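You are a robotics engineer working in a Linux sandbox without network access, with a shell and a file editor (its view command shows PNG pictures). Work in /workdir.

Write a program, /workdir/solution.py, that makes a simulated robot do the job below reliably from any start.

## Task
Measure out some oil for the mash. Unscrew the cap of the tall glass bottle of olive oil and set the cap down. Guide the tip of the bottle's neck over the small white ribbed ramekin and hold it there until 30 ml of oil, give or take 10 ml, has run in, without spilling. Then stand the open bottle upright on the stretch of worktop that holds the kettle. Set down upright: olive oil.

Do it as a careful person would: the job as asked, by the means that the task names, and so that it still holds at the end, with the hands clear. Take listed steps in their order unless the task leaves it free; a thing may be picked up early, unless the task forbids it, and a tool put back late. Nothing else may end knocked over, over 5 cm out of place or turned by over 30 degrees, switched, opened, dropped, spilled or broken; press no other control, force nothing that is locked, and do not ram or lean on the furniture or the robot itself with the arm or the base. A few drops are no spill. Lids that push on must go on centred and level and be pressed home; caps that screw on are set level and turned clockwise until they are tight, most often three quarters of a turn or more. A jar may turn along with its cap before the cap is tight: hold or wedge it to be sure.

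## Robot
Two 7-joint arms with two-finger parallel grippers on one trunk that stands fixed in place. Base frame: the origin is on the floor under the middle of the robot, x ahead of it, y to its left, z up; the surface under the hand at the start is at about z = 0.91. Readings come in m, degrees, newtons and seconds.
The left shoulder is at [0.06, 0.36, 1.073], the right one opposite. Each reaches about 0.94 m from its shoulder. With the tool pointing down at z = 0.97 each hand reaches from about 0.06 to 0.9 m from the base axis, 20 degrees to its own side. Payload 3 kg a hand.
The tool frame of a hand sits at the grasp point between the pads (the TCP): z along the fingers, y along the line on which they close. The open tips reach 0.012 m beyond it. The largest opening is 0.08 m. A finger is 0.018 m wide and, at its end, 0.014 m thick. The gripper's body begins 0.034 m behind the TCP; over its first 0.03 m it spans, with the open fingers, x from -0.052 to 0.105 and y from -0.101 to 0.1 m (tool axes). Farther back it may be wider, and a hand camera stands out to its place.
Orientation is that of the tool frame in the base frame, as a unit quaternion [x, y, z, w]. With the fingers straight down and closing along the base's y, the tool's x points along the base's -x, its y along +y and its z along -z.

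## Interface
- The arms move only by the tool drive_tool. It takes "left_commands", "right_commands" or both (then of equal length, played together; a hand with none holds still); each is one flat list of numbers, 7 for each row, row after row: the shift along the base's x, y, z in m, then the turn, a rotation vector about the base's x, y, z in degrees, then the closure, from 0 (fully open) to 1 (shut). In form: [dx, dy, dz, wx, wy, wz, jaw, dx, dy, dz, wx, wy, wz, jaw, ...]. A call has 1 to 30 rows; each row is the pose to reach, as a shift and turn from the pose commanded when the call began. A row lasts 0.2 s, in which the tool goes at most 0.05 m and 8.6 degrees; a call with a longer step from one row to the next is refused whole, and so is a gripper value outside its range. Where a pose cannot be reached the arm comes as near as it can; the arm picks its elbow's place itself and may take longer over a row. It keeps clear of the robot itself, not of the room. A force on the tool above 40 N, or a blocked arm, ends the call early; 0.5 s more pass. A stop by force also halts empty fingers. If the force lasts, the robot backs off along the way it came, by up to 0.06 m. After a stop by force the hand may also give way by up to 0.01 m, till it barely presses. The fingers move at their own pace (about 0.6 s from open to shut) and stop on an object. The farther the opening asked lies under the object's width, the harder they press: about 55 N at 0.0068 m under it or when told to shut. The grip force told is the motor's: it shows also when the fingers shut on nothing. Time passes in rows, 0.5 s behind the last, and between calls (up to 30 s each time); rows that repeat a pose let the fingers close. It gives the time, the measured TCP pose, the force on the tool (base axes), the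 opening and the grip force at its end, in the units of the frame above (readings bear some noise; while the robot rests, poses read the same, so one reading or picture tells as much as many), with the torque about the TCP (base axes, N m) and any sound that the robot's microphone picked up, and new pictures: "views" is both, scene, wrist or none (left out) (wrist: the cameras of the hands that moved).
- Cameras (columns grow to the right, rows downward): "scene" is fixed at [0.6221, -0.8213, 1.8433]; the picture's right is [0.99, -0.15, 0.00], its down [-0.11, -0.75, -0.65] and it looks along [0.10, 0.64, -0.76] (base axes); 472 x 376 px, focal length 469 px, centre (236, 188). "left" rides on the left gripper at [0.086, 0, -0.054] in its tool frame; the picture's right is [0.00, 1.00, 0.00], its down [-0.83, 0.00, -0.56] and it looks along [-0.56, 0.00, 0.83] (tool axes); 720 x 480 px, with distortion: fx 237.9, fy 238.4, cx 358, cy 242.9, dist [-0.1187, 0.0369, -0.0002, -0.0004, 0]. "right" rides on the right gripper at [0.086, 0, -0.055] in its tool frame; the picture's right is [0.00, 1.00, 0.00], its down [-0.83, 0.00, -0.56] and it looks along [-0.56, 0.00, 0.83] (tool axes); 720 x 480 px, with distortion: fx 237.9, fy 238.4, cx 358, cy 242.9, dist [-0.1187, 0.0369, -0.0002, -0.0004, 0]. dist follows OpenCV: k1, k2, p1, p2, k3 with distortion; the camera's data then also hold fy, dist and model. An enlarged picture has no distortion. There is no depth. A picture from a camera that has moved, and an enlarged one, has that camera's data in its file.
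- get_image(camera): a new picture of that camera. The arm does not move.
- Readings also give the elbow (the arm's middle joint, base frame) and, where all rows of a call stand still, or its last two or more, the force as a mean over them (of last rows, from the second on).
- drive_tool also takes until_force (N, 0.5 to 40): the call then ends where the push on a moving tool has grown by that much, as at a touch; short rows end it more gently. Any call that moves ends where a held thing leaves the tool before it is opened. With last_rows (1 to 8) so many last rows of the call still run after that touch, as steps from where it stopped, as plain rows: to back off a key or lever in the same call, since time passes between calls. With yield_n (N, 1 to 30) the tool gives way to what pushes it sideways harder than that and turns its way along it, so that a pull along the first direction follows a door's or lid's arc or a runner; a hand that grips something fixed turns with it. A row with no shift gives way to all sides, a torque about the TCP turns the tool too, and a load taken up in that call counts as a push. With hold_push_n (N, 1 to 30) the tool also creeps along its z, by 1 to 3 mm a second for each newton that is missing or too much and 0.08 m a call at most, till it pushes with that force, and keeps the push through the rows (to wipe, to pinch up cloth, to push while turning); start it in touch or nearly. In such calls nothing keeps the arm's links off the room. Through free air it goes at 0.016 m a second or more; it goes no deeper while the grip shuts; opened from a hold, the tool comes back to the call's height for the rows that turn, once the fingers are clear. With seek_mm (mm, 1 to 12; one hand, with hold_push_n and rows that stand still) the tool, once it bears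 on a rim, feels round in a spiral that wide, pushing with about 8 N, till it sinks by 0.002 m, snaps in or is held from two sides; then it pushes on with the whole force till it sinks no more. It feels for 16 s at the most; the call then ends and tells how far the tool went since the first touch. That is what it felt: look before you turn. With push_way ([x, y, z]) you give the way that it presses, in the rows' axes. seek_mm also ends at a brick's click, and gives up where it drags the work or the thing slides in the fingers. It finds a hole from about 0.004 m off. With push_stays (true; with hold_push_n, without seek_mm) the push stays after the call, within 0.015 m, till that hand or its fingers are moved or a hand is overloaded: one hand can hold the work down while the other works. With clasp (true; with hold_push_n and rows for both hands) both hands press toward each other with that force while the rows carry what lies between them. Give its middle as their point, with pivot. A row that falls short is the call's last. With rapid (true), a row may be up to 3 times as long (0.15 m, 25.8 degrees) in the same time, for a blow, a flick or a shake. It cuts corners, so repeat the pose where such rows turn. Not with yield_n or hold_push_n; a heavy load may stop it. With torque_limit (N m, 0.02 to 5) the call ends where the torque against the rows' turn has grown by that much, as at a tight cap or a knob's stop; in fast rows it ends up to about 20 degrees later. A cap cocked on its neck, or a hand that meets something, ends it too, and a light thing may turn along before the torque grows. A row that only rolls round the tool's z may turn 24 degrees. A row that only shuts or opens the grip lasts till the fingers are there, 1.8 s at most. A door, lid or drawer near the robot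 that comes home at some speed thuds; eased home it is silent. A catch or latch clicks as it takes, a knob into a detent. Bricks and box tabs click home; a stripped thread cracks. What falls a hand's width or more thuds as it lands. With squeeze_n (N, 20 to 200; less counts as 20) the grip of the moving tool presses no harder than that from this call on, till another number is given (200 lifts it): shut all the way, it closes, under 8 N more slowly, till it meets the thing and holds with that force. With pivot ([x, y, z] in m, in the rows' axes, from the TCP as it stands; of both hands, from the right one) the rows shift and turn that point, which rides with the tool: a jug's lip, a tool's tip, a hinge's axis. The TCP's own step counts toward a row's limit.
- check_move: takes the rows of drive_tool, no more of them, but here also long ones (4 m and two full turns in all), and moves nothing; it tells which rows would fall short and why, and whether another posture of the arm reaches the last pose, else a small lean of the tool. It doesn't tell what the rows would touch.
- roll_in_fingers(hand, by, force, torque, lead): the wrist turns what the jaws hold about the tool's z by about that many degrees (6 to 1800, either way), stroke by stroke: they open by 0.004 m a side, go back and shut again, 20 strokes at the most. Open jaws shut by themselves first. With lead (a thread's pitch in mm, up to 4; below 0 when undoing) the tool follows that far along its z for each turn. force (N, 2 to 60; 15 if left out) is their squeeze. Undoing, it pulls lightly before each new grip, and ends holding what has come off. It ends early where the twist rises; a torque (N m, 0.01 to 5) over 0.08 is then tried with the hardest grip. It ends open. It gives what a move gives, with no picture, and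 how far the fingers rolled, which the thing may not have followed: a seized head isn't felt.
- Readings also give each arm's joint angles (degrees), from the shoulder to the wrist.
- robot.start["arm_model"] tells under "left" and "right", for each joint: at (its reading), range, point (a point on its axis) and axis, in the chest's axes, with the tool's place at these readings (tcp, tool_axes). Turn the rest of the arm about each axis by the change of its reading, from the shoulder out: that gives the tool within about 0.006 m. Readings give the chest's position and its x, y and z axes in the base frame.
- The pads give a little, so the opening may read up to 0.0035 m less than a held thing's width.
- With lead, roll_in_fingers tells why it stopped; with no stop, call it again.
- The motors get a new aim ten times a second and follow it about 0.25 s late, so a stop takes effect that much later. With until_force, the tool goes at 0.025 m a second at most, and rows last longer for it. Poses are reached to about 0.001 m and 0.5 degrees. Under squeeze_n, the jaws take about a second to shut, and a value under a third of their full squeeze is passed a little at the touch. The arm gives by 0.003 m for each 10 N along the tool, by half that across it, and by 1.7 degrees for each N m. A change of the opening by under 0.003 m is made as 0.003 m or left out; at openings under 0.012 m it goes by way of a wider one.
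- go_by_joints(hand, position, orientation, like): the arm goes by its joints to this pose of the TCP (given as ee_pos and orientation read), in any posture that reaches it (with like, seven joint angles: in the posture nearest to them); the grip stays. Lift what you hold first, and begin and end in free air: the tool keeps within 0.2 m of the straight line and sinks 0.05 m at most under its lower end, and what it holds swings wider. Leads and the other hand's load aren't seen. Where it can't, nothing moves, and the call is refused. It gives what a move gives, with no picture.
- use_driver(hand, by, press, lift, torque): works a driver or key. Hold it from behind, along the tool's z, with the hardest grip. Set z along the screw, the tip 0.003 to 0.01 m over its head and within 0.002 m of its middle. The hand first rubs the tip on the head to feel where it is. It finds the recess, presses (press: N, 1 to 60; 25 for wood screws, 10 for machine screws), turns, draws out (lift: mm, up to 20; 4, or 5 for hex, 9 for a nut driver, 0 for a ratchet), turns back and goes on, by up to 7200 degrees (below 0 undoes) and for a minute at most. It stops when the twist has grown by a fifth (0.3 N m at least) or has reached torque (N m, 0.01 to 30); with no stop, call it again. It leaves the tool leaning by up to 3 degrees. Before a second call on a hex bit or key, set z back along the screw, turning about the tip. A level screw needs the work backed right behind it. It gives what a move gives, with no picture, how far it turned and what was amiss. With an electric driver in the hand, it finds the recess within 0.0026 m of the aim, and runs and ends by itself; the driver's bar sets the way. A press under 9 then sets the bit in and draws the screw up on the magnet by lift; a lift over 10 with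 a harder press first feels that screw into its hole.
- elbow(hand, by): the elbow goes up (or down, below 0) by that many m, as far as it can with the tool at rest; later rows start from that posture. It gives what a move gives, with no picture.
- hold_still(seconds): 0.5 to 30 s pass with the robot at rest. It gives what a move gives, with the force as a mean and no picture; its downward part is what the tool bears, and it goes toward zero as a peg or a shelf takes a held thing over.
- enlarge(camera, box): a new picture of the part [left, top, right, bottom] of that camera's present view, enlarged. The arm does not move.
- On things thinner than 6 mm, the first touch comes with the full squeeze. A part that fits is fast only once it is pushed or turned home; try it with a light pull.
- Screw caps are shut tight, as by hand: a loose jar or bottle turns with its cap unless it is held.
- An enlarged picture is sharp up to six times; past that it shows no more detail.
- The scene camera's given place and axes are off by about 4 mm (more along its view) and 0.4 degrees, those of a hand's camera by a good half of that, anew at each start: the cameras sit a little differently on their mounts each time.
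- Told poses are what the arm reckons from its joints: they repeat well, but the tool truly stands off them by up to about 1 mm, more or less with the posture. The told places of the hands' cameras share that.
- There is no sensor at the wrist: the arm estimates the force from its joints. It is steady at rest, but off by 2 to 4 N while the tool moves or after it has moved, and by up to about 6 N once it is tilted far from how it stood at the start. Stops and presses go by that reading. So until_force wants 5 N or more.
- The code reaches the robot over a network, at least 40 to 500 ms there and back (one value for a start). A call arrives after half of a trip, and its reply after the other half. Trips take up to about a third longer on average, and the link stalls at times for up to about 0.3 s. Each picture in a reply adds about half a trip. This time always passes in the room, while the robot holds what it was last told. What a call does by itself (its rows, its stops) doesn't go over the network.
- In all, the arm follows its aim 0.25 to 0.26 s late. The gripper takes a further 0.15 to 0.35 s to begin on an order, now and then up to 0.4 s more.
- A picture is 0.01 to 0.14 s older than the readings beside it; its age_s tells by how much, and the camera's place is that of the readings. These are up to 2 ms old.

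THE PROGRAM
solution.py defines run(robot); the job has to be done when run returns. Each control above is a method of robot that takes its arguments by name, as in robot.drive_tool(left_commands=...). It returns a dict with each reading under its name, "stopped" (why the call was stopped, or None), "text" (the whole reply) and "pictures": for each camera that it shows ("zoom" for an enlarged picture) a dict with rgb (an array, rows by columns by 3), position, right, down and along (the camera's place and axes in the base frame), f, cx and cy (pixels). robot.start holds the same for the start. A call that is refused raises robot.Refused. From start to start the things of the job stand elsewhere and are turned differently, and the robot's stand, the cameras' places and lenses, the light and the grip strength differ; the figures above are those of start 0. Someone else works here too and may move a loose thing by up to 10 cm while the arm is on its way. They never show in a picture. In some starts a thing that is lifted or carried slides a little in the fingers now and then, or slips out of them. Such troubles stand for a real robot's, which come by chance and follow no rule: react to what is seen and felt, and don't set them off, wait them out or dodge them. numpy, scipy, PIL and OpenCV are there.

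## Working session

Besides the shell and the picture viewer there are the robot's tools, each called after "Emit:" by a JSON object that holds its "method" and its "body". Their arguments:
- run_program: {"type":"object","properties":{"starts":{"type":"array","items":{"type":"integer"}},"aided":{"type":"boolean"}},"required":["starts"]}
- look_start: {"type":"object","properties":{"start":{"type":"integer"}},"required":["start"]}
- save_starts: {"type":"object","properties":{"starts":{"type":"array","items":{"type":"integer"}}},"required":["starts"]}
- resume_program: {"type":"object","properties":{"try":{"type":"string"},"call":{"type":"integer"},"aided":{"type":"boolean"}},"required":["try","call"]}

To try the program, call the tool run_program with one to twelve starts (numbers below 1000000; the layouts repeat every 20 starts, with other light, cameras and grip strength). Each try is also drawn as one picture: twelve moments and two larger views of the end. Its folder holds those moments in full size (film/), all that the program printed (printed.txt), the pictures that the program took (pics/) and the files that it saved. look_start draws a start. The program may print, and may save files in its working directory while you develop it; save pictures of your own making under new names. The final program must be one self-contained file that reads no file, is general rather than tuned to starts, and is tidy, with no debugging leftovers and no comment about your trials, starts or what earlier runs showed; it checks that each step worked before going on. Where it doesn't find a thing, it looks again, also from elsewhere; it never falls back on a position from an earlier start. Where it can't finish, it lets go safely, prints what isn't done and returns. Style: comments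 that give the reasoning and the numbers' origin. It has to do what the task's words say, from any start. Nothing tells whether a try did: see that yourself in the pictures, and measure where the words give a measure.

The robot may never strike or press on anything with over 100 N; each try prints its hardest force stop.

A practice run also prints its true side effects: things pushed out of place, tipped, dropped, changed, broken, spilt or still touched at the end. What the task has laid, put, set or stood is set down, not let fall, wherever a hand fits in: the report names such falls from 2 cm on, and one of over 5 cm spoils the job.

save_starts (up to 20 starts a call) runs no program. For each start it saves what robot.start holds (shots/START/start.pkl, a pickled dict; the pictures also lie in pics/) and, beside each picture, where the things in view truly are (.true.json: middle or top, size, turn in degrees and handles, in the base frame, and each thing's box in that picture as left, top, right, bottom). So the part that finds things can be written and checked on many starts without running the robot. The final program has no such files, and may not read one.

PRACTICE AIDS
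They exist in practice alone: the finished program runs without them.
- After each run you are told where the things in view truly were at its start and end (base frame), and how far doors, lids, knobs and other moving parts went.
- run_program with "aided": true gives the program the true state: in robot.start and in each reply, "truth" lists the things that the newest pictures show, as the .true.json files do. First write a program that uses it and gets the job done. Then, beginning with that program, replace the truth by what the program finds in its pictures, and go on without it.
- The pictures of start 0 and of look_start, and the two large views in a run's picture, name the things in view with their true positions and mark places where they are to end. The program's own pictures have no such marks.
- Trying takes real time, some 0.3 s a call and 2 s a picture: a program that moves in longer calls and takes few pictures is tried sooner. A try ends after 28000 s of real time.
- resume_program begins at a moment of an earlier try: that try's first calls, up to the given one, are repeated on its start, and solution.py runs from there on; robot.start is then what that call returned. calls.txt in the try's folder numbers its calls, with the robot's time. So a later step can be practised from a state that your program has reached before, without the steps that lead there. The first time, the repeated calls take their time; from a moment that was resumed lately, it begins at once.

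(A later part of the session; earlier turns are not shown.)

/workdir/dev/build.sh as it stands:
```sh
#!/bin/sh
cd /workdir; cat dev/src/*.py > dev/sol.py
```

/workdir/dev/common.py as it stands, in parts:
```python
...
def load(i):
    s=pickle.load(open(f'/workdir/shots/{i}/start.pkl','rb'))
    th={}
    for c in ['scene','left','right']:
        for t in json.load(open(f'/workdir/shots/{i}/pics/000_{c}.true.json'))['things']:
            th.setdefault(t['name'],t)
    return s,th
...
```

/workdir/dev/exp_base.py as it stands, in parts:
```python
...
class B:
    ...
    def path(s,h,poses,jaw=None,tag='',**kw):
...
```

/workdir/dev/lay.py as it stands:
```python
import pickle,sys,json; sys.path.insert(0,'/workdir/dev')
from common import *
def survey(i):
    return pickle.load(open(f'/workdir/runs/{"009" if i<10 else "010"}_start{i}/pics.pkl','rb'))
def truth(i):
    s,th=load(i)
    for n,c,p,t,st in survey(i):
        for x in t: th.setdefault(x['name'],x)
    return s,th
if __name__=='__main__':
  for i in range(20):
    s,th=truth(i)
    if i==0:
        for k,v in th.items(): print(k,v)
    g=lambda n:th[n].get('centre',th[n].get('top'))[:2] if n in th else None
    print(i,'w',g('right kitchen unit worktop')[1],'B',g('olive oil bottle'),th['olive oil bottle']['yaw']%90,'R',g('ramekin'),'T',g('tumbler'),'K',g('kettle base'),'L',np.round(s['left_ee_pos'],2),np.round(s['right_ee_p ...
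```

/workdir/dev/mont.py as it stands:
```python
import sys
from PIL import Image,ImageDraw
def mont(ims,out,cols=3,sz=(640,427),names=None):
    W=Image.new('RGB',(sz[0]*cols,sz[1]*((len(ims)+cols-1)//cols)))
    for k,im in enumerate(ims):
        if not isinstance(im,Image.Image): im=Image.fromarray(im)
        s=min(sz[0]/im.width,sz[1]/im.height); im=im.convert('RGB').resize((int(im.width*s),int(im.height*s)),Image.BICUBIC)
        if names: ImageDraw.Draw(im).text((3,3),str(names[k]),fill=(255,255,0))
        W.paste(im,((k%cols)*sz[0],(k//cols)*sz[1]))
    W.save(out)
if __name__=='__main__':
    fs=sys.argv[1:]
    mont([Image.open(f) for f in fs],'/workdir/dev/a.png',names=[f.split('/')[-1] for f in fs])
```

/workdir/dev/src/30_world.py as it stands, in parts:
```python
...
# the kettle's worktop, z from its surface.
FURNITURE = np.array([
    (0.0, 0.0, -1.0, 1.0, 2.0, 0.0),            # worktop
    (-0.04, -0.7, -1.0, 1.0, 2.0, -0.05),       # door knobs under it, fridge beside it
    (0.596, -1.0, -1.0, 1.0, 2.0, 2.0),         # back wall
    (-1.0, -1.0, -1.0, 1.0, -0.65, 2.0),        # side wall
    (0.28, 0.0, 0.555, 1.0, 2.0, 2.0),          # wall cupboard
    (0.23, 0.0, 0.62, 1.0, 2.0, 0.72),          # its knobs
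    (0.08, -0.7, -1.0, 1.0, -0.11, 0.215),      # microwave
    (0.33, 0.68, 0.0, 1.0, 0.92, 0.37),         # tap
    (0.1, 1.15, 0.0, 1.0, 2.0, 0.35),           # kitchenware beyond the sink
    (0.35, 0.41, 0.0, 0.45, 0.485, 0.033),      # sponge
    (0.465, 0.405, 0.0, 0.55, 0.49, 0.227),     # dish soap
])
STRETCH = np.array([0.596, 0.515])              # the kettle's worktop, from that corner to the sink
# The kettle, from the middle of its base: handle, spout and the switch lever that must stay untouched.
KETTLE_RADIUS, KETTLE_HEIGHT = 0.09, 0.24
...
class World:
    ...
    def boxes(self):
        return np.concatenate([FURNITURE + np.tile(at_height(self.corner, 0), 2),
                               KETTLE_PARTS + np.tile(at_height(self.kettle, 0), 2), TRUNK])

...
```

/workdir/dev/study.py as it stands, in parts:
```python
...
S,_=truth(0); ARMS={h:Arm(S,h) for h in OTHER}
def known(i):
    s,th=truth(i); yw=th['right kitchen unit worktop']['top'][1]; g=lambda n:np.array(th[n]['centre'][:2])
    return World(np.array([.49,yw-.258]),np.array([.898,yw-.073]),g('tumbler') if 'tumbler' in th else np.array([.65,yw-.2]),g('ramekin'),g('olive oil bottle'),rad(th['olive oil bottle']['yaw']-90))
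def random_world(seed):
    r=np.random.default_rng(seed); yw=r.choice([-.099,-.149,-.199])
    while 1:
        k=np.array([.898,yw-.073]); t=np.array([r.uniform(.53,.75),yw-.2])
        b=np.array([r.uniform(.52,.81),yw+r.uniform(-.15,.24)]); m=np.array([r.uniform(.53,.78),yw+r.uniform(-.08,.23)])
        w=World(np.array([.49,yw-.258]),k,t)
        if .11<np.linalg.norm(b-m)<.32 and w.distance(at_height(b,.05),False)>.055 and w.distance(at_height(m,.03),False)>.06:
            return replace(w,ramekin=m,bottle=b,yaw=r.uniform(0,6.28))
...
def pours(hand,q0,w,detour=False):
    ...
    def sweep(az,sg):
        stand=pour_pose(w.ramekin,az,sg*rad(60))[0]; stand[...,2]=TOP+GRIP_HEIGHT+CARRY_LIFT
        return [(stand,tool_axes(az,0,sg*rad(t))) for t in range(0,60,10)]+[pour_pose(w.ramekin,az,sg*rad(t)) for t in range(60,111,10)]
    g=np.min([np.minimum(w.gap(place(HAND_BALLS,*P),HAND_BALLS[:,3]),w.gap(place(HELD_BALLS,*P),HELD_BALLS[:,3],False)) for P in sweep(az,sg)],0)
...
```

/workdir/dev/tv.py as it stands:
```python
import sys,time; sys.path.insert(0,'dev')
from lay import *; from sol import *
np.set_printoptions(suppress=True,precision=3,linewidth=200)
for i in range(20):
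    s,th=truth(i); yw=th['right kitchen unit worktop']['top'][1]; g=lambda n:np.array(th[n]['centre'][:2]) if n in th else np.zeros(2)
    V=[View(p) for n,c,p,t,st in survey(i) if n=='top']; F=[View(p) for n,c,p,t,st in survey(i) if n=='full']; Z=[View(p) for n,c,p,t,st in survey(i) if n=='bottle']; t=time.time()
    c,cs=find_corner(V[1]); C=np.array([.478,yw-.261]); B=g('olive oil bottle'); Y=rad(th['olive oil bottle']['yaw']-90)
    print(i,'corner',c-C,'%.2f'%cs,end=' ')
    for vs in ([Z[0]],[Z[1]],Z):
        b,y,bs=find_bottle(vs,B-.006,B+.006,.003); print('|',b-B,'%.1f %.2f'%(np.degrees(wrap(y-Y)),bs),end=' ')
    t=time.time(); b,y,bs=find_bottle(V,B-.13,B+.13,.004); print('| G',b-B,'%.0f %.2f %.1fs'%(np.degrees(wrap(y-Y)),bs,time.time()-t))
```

```bash
cd /workdir; python - <<'E'
p='dev/src/30_world.py'; s=open(p).read()
a=s.index('FURNITURE = '); b=s.index('# The kettle, from')
s=s[:a]+'''FURNITURE = np.array([
    (0.0, 0.0, -1.0, 1.0, 2.0, 0.0),            # worktop
    (-0.02, -0.7, -1.0, 1.0, 2.0, -0.05),       # door knobs under it, fridge beside it
    (0.608, -1.0, -1.0, 1.0, 2.0, 2.0),         # back wall
    (-1.0, -1.0, -1.0, 1.0, -0.45, 2.0),        # side wall with its shelf
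    (0.29, 0.0, 0.555, 1.0, 2.0, 2.0),          # wall cupboard
    (0.24, 0.0, 0.62, 1.0, 2.0, 0.72),          # its knobs
    (0.09, -0.7, -1.0, 1.0, -0.105, 0.215),     # microwave
    (0.34, 0.68, 0.0, 1.0, 0.92, 0.37),         # tap
    (0.1, 1.15, 0.0, 1.0, 2.0, 0.35),           # kitchenware beyond the sink
    (0.365, 0.417, 0.0, 0.46, 0.483, 0.033),    # sponge
    (0.48, 0.41, 0.0, 0.56, 0.49, 0.227),       # dish soap
])
STRETCH = np.array([0.608, 0.518])              # the kettle's worktop, from that corner to the sink
'''+s[b:]
open(p,'w').write(s)
p='dev/study.py'; s=open(p).read()
s=s.replace("np.array([.49,yw-.258])","np.array([.478,yw-.261])").replace("g('tumbler') if 'tumbler' in th else np.array([.65,yw-.2])","np.array(TUM[i])+[0,yw]").replace("range(60,111,10)","(60,70,80,90,97,104)")
s=s.replace("def known","TUM=[(.658,-.2),(.745,-.2),(.518,-.2),(.686,-.147),(.608,-.2),(.66,-.2),(.601,-.2),(.56,-.2),(.575,-.2),(.606,-.2),(.534,-.2),(.753,-.2),(.529,-.2),(.692,-.239),(.729,-.2),(.62,-.2),(.736,-.2),(.689,-.144),(.744,-.2),(.534,-.2)]\ndef known")
s=s.replace("t=np.array([r.uniform(.53,.75),yw-.2])","t=np.array([r.uniform(.52,.76),yw-r.choice([.2,.2,.2,.15,.24])])")
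open(p,'w').write(s)
E
dev/build.sh; time python dev/study.py > /tmp/o.txt; head -76 /tmp/o.txt | sed 's/np.float64//g; s/np.int64//g; s/array//g; s/\.,/,/g; s/  */ /g' | cut -c1-170
cat > /tmp/t.py <<'E'
import sys; sys.path.insert(0,'dev')
from study import *; from mont import mont
ims=[]
for i in (2,12):
    w=known(i); s,_=truth(i)
    for p in [p for n,c,p,t,st in survey(i) if n=='full']+[s['pictures']['left']]:
        im=cv2.resize(p['rgb'],None,fx=1,fy=1).copy()
        for b in w.boxes()[3:]: box(im,p,b[:3],b[3:],(255,0,255))
        ims.append(im)
mont(ims,'dev/a.png',3,(660,440))
E
python /tmp/t.py
```

```text
0 [ 0.734 -0.205] 42 [0.737 0.039]
 right -47 n 10 g 0.023 uns -1.000 pour 0.019 (-14, (-1), 0, ([ 99, 79, -90, 114, -104, 4, -100.]), (46))
1 [ 0.605 -0.04 ] 18 [ 0.696 -0.24 ]
 left -72 n 8 g 0.042 uns 0.032 pour 0.019 (-75, (-1), 0, ([ -4, 74, 80, 86, 136, 10, 75.]), (4))
 left 18 n 9 g 0.042 uns 0.032 pour 0.019 (-14, (1), 0, ([ -91, -77, 100, 84, -148, 11, -60.]), (38))
 right -72 n 10 g 0.042 uns 0.031 pour 0.019 (-45, (-1), 0, ([ 90, -1, -70, 148, -112, 78, -134.]), (65))
2 [ 0.738 -0.226] 42 [ 0.581 -0.098]
 right -48 n 8 g 0.024 uns -1.000 pour 0.021 (-45, (-1), 0.08, ([ -48, 16, 99, 151, -92, 107, -135.]), (35))
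3 [0.579 0.043] 38 [ 0.754 -0.005]
 left -52 n 8 g 0.036 uns 0.031 pour 0.019 (-59, (-1), 0, ([-34, 72, 82, 109, 149, 17, 61.]), (3))
 left 38 n 7 g 0.042 uns 0.031 pour 0.019 (15, (1), 0, ([ -86, -68, 95, 114, -116, 14, -97.]), (31))
 right -52 n 10 g 0.042 uns 0.032 pour 0.019 (-75, (-1), 0, ([ 60, 46, -14, 80, -61, 114, -156.]), (43))
4 [ 0.721 -0.234] 44 [ 0.602 -0.127]
 right -45 n 9 g 0.009 uns -1.000 pour 0.014 (-45, (1), 0, ([-99, -62, 123, 81, -49, 64, 41.]), (14))
5 [ 0.642 -0.133] 17 [0.765 0.094]
 left -73 n 6 g 0.042 uns 0.032 pour 0.011 (-59, (-1), 0, ([-48, 88, 89, 112, 154, 4, 42.]), (0))
 left 16 n 9 g 0.035 uns 0.032 pour 0.019 (15, (1), 0.08, ([ -92, -68, 96, 117, -142, 19, -71.]), (41))
 right -73 n 6 g 0.042 uns -1.000 pour 0.019 (-59, (-1), 0, ([ 53, 46, 1, 78, -77, 109, -157.]), (24))
6 [ 0.668 -0.253] 82 [0.566 0.074]
7 [ 0.664 -0.147] 60 [ 0.532 -0.103]
 left -120 n 8 g 0.028 uns 0.032 pour 0.019 (-90, (1), 0, ([ 27, 41, -5, 86, 107, 74, -53.]), (14))
 right -29 n 12 g 0.021 uns -1.000 pour 0.021 (-75, (-1), 0.08, ([ 13, 23, 53, 125, -55, 130, -123.]), (22))
8 [ 0.503 -0.121] 5 [0.69 0.055]
 left 4 n 11 g 0.042 uns 0.031 pour 0.019 (45, (1), 0, ([ 116, 48, -81, 134, -62, 50, -148.]), (67))
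 left -85 n 8 g 0.042 uns 0.032 pour 0.019 (-75, (-1), 0.15, ([-56, 81, 94, 131, 105, 4, 98.]), (1))
 right 4 n 2 g 0.028 uns 0.031 pour 0.006 (29, (1), 0, ([ -95, -38, 138, 99, -148, 36, 103.]), (0))
 right -85 n 7 g 0.042 uns 0.032 pour 0.019 (-14, (1), 0.08, ([ 52, 68, -1, 42, -98, 68, 35.]), (44))
9 [0.632 0.14 ] 78 [ 0.527 -0.144]
 left 77 n 7 g 0.024 uns -1.000 pour 0.021 (0, (1), 0, ([ 51, 4, -1, 142, -125, 69, -131.]), (38))
 left -102 n 10 g 0.042 uns -1.000 pour 0.021 (-90, (-1), 0, ([-34, 72, 90, 131, 131, 13, 77.]), (11))
 right -11 n 9 g 0.042 uns 0.031 pour 0.021 (-59, (-1), -0.08, ([ -27, -43, 87, 154, -43, 73, -152.]), (69))
 right 77 n 8 g 0.024 uns 0.032 pour 0.006 (75, (1), -0.15, ([-87, 81, 100, 163, 115, 5, 91.]), (0))
10 [ 0.617 -0.077] 72 [0.673 0.059]
 left -108 n 8 g 0.021 uns 0.032 pour 0.016 (-45, (1), -0.08, ([ 35, 31, -32, 108, 139, 65, -63.]), (3))
 left -18 n 6 g 0.039 uns 0.032 pour 0.019 (15, (1), 0.08, ([ 107, 51, -87, 136, -129, 29, -94.]), (15))
 right -18 n 11 g 0.042 uns 0.032 pour 0.019 (0, (-1), 0, ([ -78, -59, 99, 121, -143, 25, -77.]), (50))
11 [ 0.59 -0.092] 23 [ 0.736 -0.029]
 left -67 n 9 g 0.042 uns 0.032 pour 0.019 (-59, (-1), 0, ([-25, 47, 70, 114, 147, 32, 88.]), (2))
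 left 22 n 10 g 0.042 uns 0.031 pour 0.019 (-14, (-1), 0, ([ 70, 46, -33, 83, -124, 34, 79.]), (47))
 right -67 n 9 g 0.042 uns 0.032 pour 0.019 (-14, (-1), -0.08, ([ 96, 81, -89, 115, -136, 6, -66.]), (32))
12 [ 0.657 -0.22 ] 70 [ 0.628 -0.032]
13 [ 0.768 -0.089] 65 [ 0.658 -0.119]
 right -24 n 9 g 0.029 uns -1.000 pour 0.019 (0, (1), 0, ([ 101, 55, -72, 107, -107, 25, 91.]), (36))
14 [ 0.66 -0.126] 16 [ 0.674 -0.263]
 left -74 n 6 g 0.042 uns 0.031 pour 0.019 (-75, (-1), -0.08, ([ -1, 76, 80, 85, 144, 11, 66.]), (2))
 left 15 n 8 g 0.042 uns 0.032 pour 0.019 (-14, (1), 0, ([ -89, -71, 103, 87, -139, 13, -76.]), (32))
 right -74 n 6 g 0.042 uns -1.000 pour 0.019 (-59, (-1), -0.08, ([ 115, 21, -88, 147, -81, 70, -137.]), (37))
15 [ 0.632 -0.059] 86 [0.758 0.042]
 left -4 n 8 g 0.042 uns 0.031 pour 0.019 (15, (1), 0.08, ([ 92, 76, -87, 113, -134, 10, -72.]), (29))
 left -94 n 9 g 0.042 uns 0.032 pour 0.008 (-59, (-1), 0.15, ([-26, 30, 60, 121, 137, 42, 110.]), (0))
 right -4 n 9 g 0.042 uns 0.032 pour 0.019 (-75, (-1), 0, ([-108, -58, 148, 66, -49, 112, -166.]), (34))
16 [ 0.75 -0.087] 89 [ 0.61 -0.106]
 left -90 n 8 g 0.012 uns -1.000 pour 0.019 (-90, (1), 0, ([ -2, 66, 46, 60, 61, 53, -40.]), (17))
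 left 0 n 8 g 0.021 uns -1.000 pour 0.021 (-29, (-1), 0.08, ([ -90, -34, 143, 103, -137, 39, 90.]), (18))
 right 0 n 7 g 0.021 uns -1.000 pour 0.021 (-45, (-1), 0.08, ([ -42, -15, 87, 149, -82, 77, -137.]), (19))
17 [ 0.807 -0.098] 88 [ 0.713 -0.216]
 left -2 n 6 g 0.028 uns -1.000 pour 0.019 (0, (1), 0, ([ 95, 84, -91, 95, -94, -1, -106.]), (26))
 right -2 n 4 g 0.028 uns -1.000 pour 0.019 (0, (1), 0, ([ 38, 22, -6, 115, -139, 53, 79.]), (16))
18 [ 0.722 -0.193] 47 [0.652 0.066]
 right -43 n 11 g 0.040 uns -1.000 pour 0.021 (-75, (-1), 0, ([ 63, 46, -2, 77, -59, 127, -151.]), (46))
19 [ 0.646 -0.335] 63 [ 0.645 -0.088]
100 [ 0.698 -0.199] 67 [0.779 0.025]
 left -23 n 5 g 0.042 uns 0.026 pour 0.019 (-14, (-1), 0, ([ 57, 42, -23, 84, -136, 36, 82.]), (16))
 right -23 n 11 g 0.042 uns -1.000 pour 0.019 (-75, (-1), 0, ([ 43, 55, 14, 64, -80, 126, -159.]), (38))
101 [0.562 0.071] 28 [ 0.608 -0.098]
 left -62 n 10 g 0.042 uns 0.031 pour 0.021 (-75, (-1), 0, ([-33, 59, 84, 127, 143, 26, 77.]), (16))
 left 27 n 11 g 0.042 uns 0.032 pour 0.021 (29, (1), 0, ([ 58, 13, -2, 130, -93, 87, -141.]), (57))
 right -62 n 8 g 0.042 uns 0.032 pour 0.021 (-90, (-1), 0, ([ 63, 32, -9, 100, -44, 126, -139.]), (49))
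 right 117 n 8 g 0.021 uns 0.031 pour 0.021 (75, (1), -0.08, ([-70, 80, 96, 146, 117, 5, 87.]), (1))
102 [ 0.6 -0.093] 66 [ 0.671 -0.232]
 left -114 n 7 g 0.040 uns 0.031 pour 0.019 (-75, (-1), 0, ([ -6, 72, 79, 93, 143, 14, 70.]), (4))
 left -24 n 2 g 0.018 uns 0.032 pour 0.015 (0, (1), 0, ([ -81, -59, 106, 104, -103, 22, -118.]), (9))
 right -24 n 9 g 0.042 uns 0.032 pour 0.019 (-59, (-1), 0, ([ 118, 38, -88, 146, -67, 58, -143.]), (62))
 right 65 n 13 g 0.028 uns 0.030 pour 0.019 (59, (1), -0.08, ([100, -78, -85, 143, 121, 7, 84.]), (2))
103 [ 0.752 -0.122] 82 [ 0.554 -0.145]
 left -7 n 6 g 0.024 uns -1.000 pour 0.021 (15, (1), 0, ([ 26, 10, 32, 137, -108, 84, -139.]), (25))
real	1m5.011s
user	1m0.094s
sys	0m1.431s
```

View /workdir/dev/a.png

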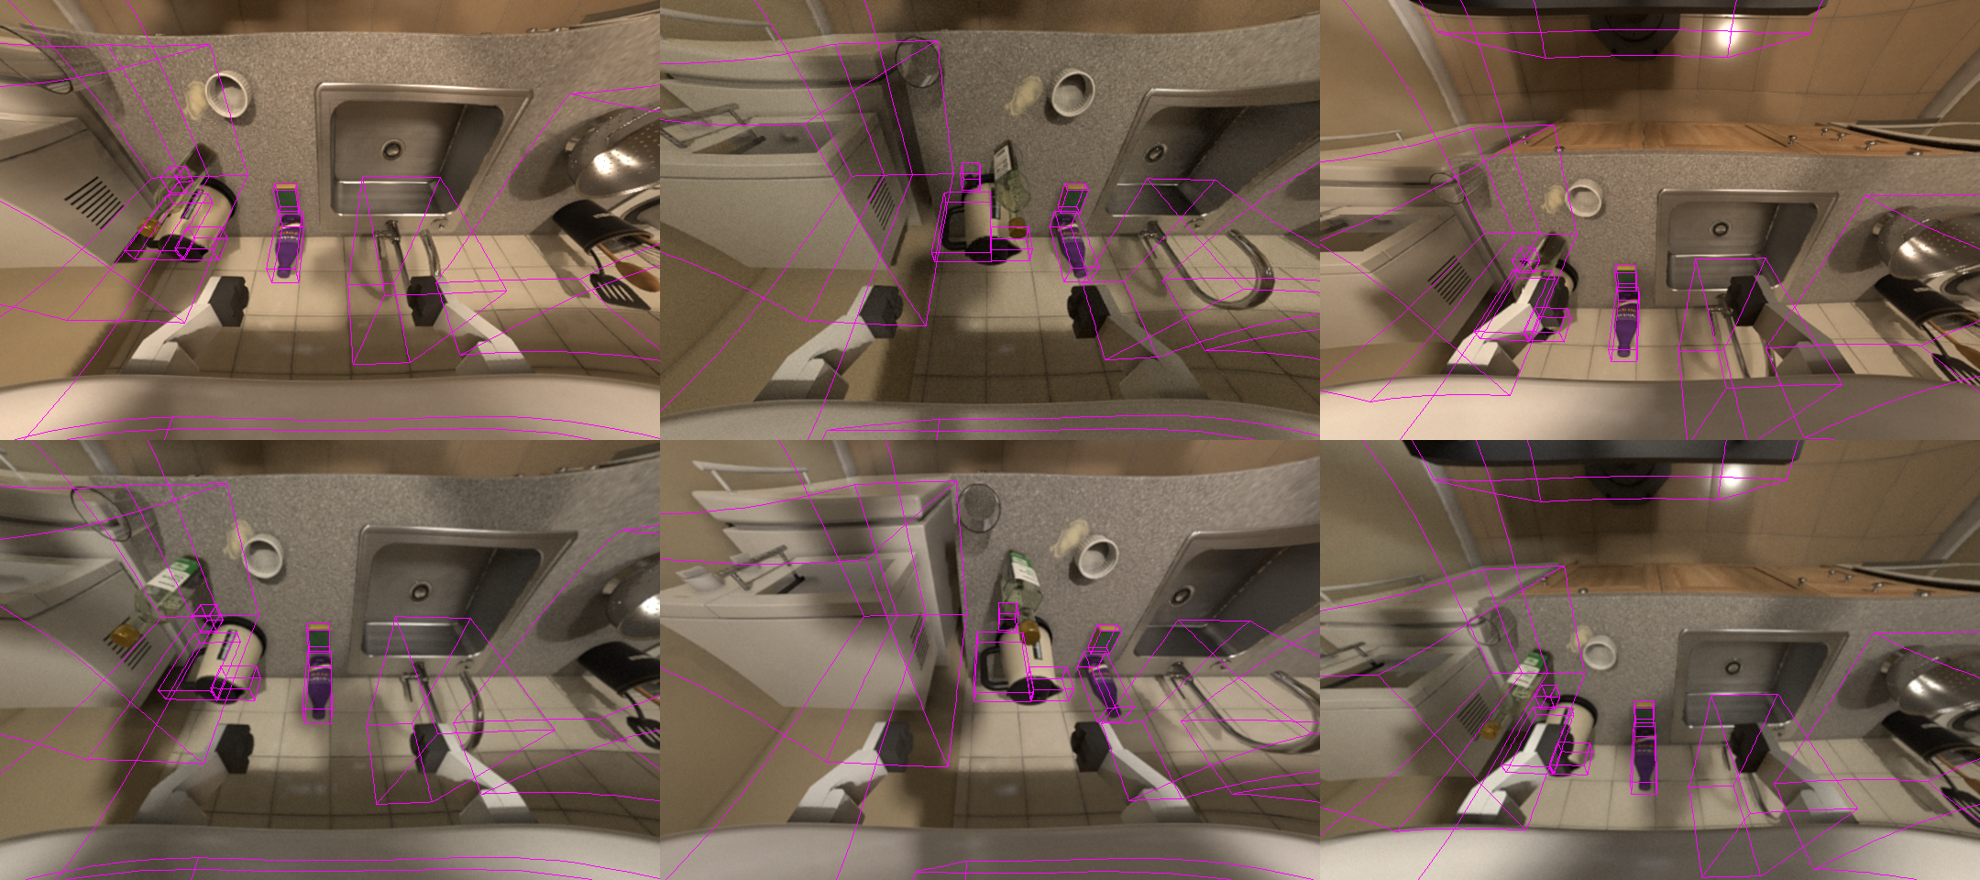

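```bash
cd /workdir; sed -i 's/(0.34, 0.68, 0.0, 1.0, 0.92, 0.37), /(0.32, 0.68, 0.0, 1.0, 1.02, 0.38), /' dev/src/30_world.py
cat > /tmp/v.py <<'E'
import pickle,sys; sys.path.insert(0,'dev')
from mont import mont
ims=[];n=[]
P=pickle.load(open(f'runs/007_start5/pics.pkl','rb')); print([x[0] for x in P])
for k,(name,c,p,t,st) in enumerate(P):
    if name in('th70b','th99b','th100','th100b','th80b'): ims.append(p['rgb']); n.append(f'{k} {name} t{st["time"]}')
mont([ims[i] for i in (0,1,2,3,4,5,7,9,11)],'dev/a.png',3,(640,427),[n[i] for i in (0,1,2,3,4,5,7,9,11)]) if len(ims)>11 else mont(ims[-9:],'dev/a.png',3,(640,427),n[-9:])
E
python /tmp/v.py
```

```text
['', 'watch', '', 'th70', 'th70b', 'th80', 'th80b', 'th84', 'th84b', 'th86', 'th86b', 'th88', 'th88b', 'th90', 'th90b', 'th91', 'th91b', 'th92', 'th92b', 'th93', 'th93b', 'th94', 'th94b', 'th95', 'th95b', 'th96', 'th96b', 'th97', 'th97b', 'th98', 'th98b', 'th99', 'th99b', 'th100', 'th100b', 'th100', 'th100b', 'th100', 'th100b', 'th100', 'th100b', 'th80', 'th80b', 'th60', 'th60b', '', '']
```

View /workdir/dev/a.png

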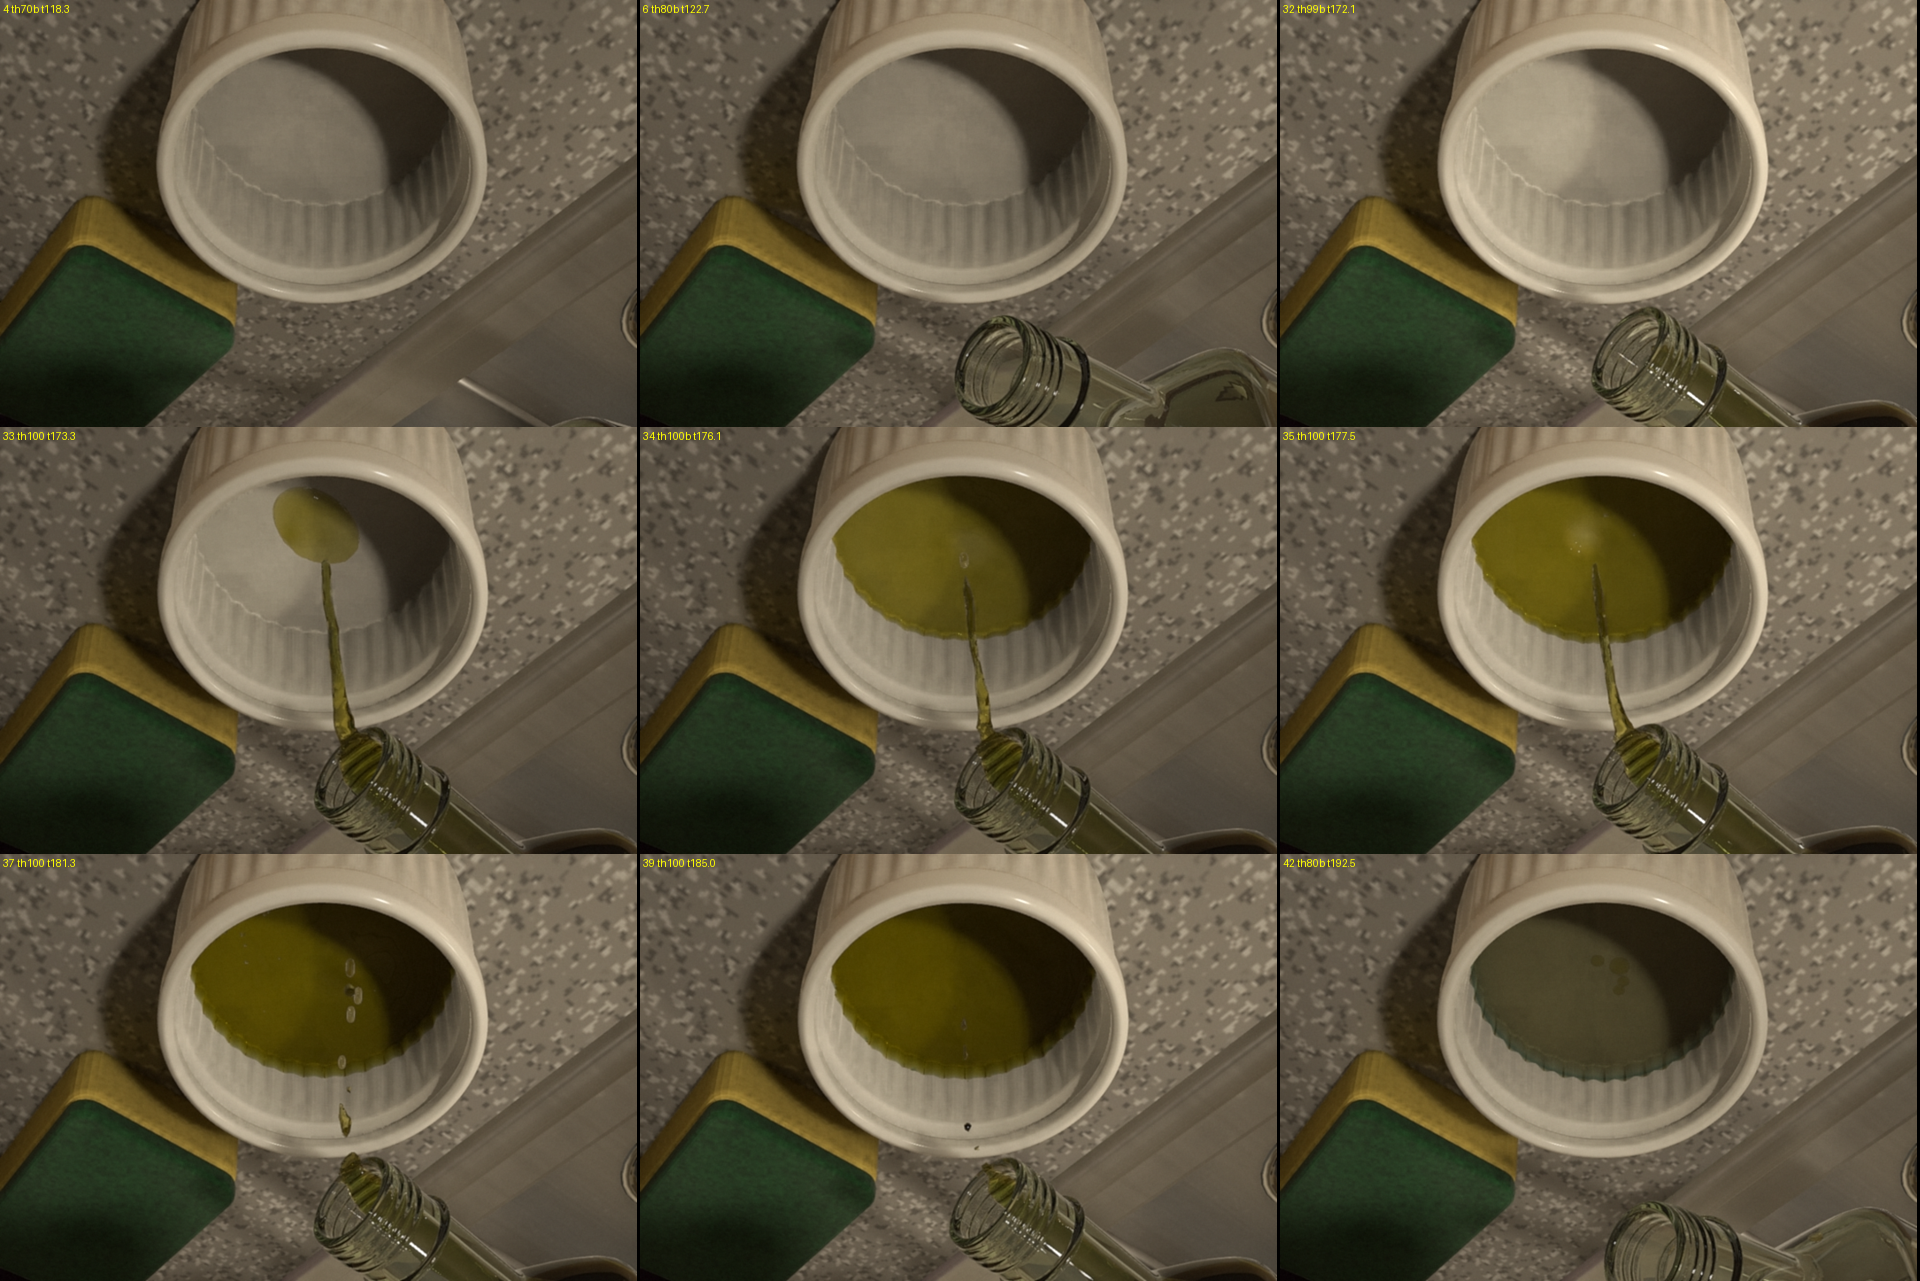

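```bash
cd /workdir; grep -n -B4 -A6 "left the tool" runs/005_start5/printed.txt | cut -c1-520 | head -40; cat dev/e2.py | head -0; sed -n '/def run/,$p' runs/005_start5/solution.py | sed -n 1,45p
```

```text
7-open t 67.0 right [0.5302, -0.3105, 0.9226] F [-0.2, -0.5, 1.6] M [-0.12, -0.1, 0.12] gap 0.0558 0.0 q [-19.8, 1.3, 25.7, 141.9, -0.8, 37.2, 6.5] stop None
8-up t 68.4 right [0.5303, -0.3096, 0.9701] F [-1.3, 0.0, -1.8] M [-0.07, -0.32, 0.1] gap 0.0558 0.0 q [-19.2, -5.1, 25.4, 140.3, 2.8, 44.1, 4.1] stop None
9-up t 71.5 right [0.5293, -0.3103, 1.2502] F [-1.2, -0.4, -1.9] M [-0.07, -0.33, 0.03] gap 0.0558 0.1 q [-17.5, -16.6, 19.9, 109.1, 5.6, 86.6, 1.1] stop None
10-lift t 73.5 left [0.6399, -0.1245, 1.0501] F [0.4, -0.8, -4.3] M [-0.23, -0.22, -0.26] gap 0.0616 49.7 q [-18.3, 50.5, 66.3, 100.2, 108.8, 25.9, 18.3] stop None
11:carry t 75.3 left [0.6257, -0.0462, 1.054] F [0.5, -1.2, 1.7] M [-0.12, -0.25, -0.26] gap 0.0 37.9 q [-32.0, 44.2, 68.0, 111.8, 92.4, 36.8, 32.8] stop stopped in row 5 (left hand): the held thing left the tool; the commanded pose is now the measured one
12:   TEXT ['stopped in row 5 (left hand): the held thing left the tool; the commanded pose is now the measured one']
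13-carry t 79.4 left [0.6201, 0.1996, 1.0787] F [0.0, -1.2, -0.4] M [-0.23, -0.25, -0.2] gap 0.0 37.7 q [-57.1, 22.7, 61.2, 115.8, 54.9, 69.5, 59.4] stop None
14-tilt t 82.2 left [0.779, 0.2553, 1.024] F [-0.5, -1.5, 0.6] M [0.12, -0.04, -0.04] gap 0.0 37.7 q [-23.0, 41.1, 34.9, 76.1, 8.3, 68.7, 86.6] stop None
15-watch [0.7058 0.0235 1.1732]
16-watch t 86.2 right [0.7054, 0.0226, 1.2542] F [-2.4, 0.5, 1.4] M [-0.12, -0.24, -0.15] gap 0.0799 0.0 q [5.4, 26.8, 33.3, 66.8, -7.7, 66.2, -15.8] stop None
17-watch t 88.3 right [0.7066, 0.0248, 1.172] F [-2.0, 1.3, 0.8] M [-0.17, -0.26, 0.09] gap 0.0799 0.1 q [3.6, 25.6, 32.7, 80.8, -7.0, 53.6, -15.9] stop None
18-th70 t 90.5 left [0.7797, 0.2655, 1.0083] F [0.2, 0.5, 1.4] M [-0.16, -0.07, 0.0] gap 0.0 37.7 q [-19.1, 39.9, 30.7, 76.9, 1.4, 67.4, 89.8] stop None
def run(robot):
    b=B(robot)
    DOWN=side(0,90,-1)
    ram=np.array([0.765,0.094,0.956])
    try:
        p,R=b.pose('right')
        b.move('right',p+[0,0,0.04],tag='capup',squeeze_n=20)
        b.move('right',[0.53,-0.31,1.24],side(90,90,-1),tag="capover",w=8)
        b.move('right',[0.53,-0.31,1.20],DOWN,tag='capover',w=8)
        b.move('right',[0.53,-0.31,0.935],DOWN,tag='capdown')
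        b.move('right',[0.53,-0.31,0.918],DOWN,v=0.001,tag='capdown',until_force=5)
        b.look('right','capdown')
        b.move('right',jaw=0.3,tag='open')
        b.look('right','capopen')
        b.move('right',[0.53,-0.31,0.97],DOWN,jaw=0.3,tag='up')
        b.look('right','capup')
        b.move('right',[0.53,-0.31,1.25],DOWN,jaw=0.3,tag='up')
        p,R=b.pose('left')
        b.move('left',p+[0,0,0.02],v=0.01,tag='lift')
        az=-95; d=side(az)[:,2]; m=np.array([0.168,0,0.008])
        def pose(th):
            R=side(az,th); t=np.radians(th)
            mouth=ram-0.012*d; mouth[2]=max(0.995,0.93+0.288*np.cos(t)+0.031*np.sin(t))
            return mouth-R@m,R
        b.move('left',[0.60,0.10,1.06],side(az),tag='carry',v=0.02)
        b.move('left',[0.62,0.20,1.08],side(az,20),tag='carry',v=0.02)
        b.move('left',*pose(60),tag='tilt',w=4)
        p,R=lookat(ram,50,50,0.3,15)
        print('watch',p)
        b.move('right',p+[0,0,0.08],R,jaw=0,tag='watch')
        b.move('right',p,R,tag='watch')
        pic=b.look('right','watch'); u,v=proj(pic,ram+[0,0,0.01]); box=[u-75,v-50,u+75,v+50]
        b.look('scene')
        for th in [70,80,84,86,88,90,91,92,93,94,95,96,97,98,99,100,100,100,100,80,60]:
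            b.move('left',*pose(th),tag=f'th{th}',w=3)
            b.up(robot.hold_still(seconds=1))
            z=b.zoom('right',box,f'th{th}')
        b.look('scene'); b.look('left')
    finally:
        b.save()
```

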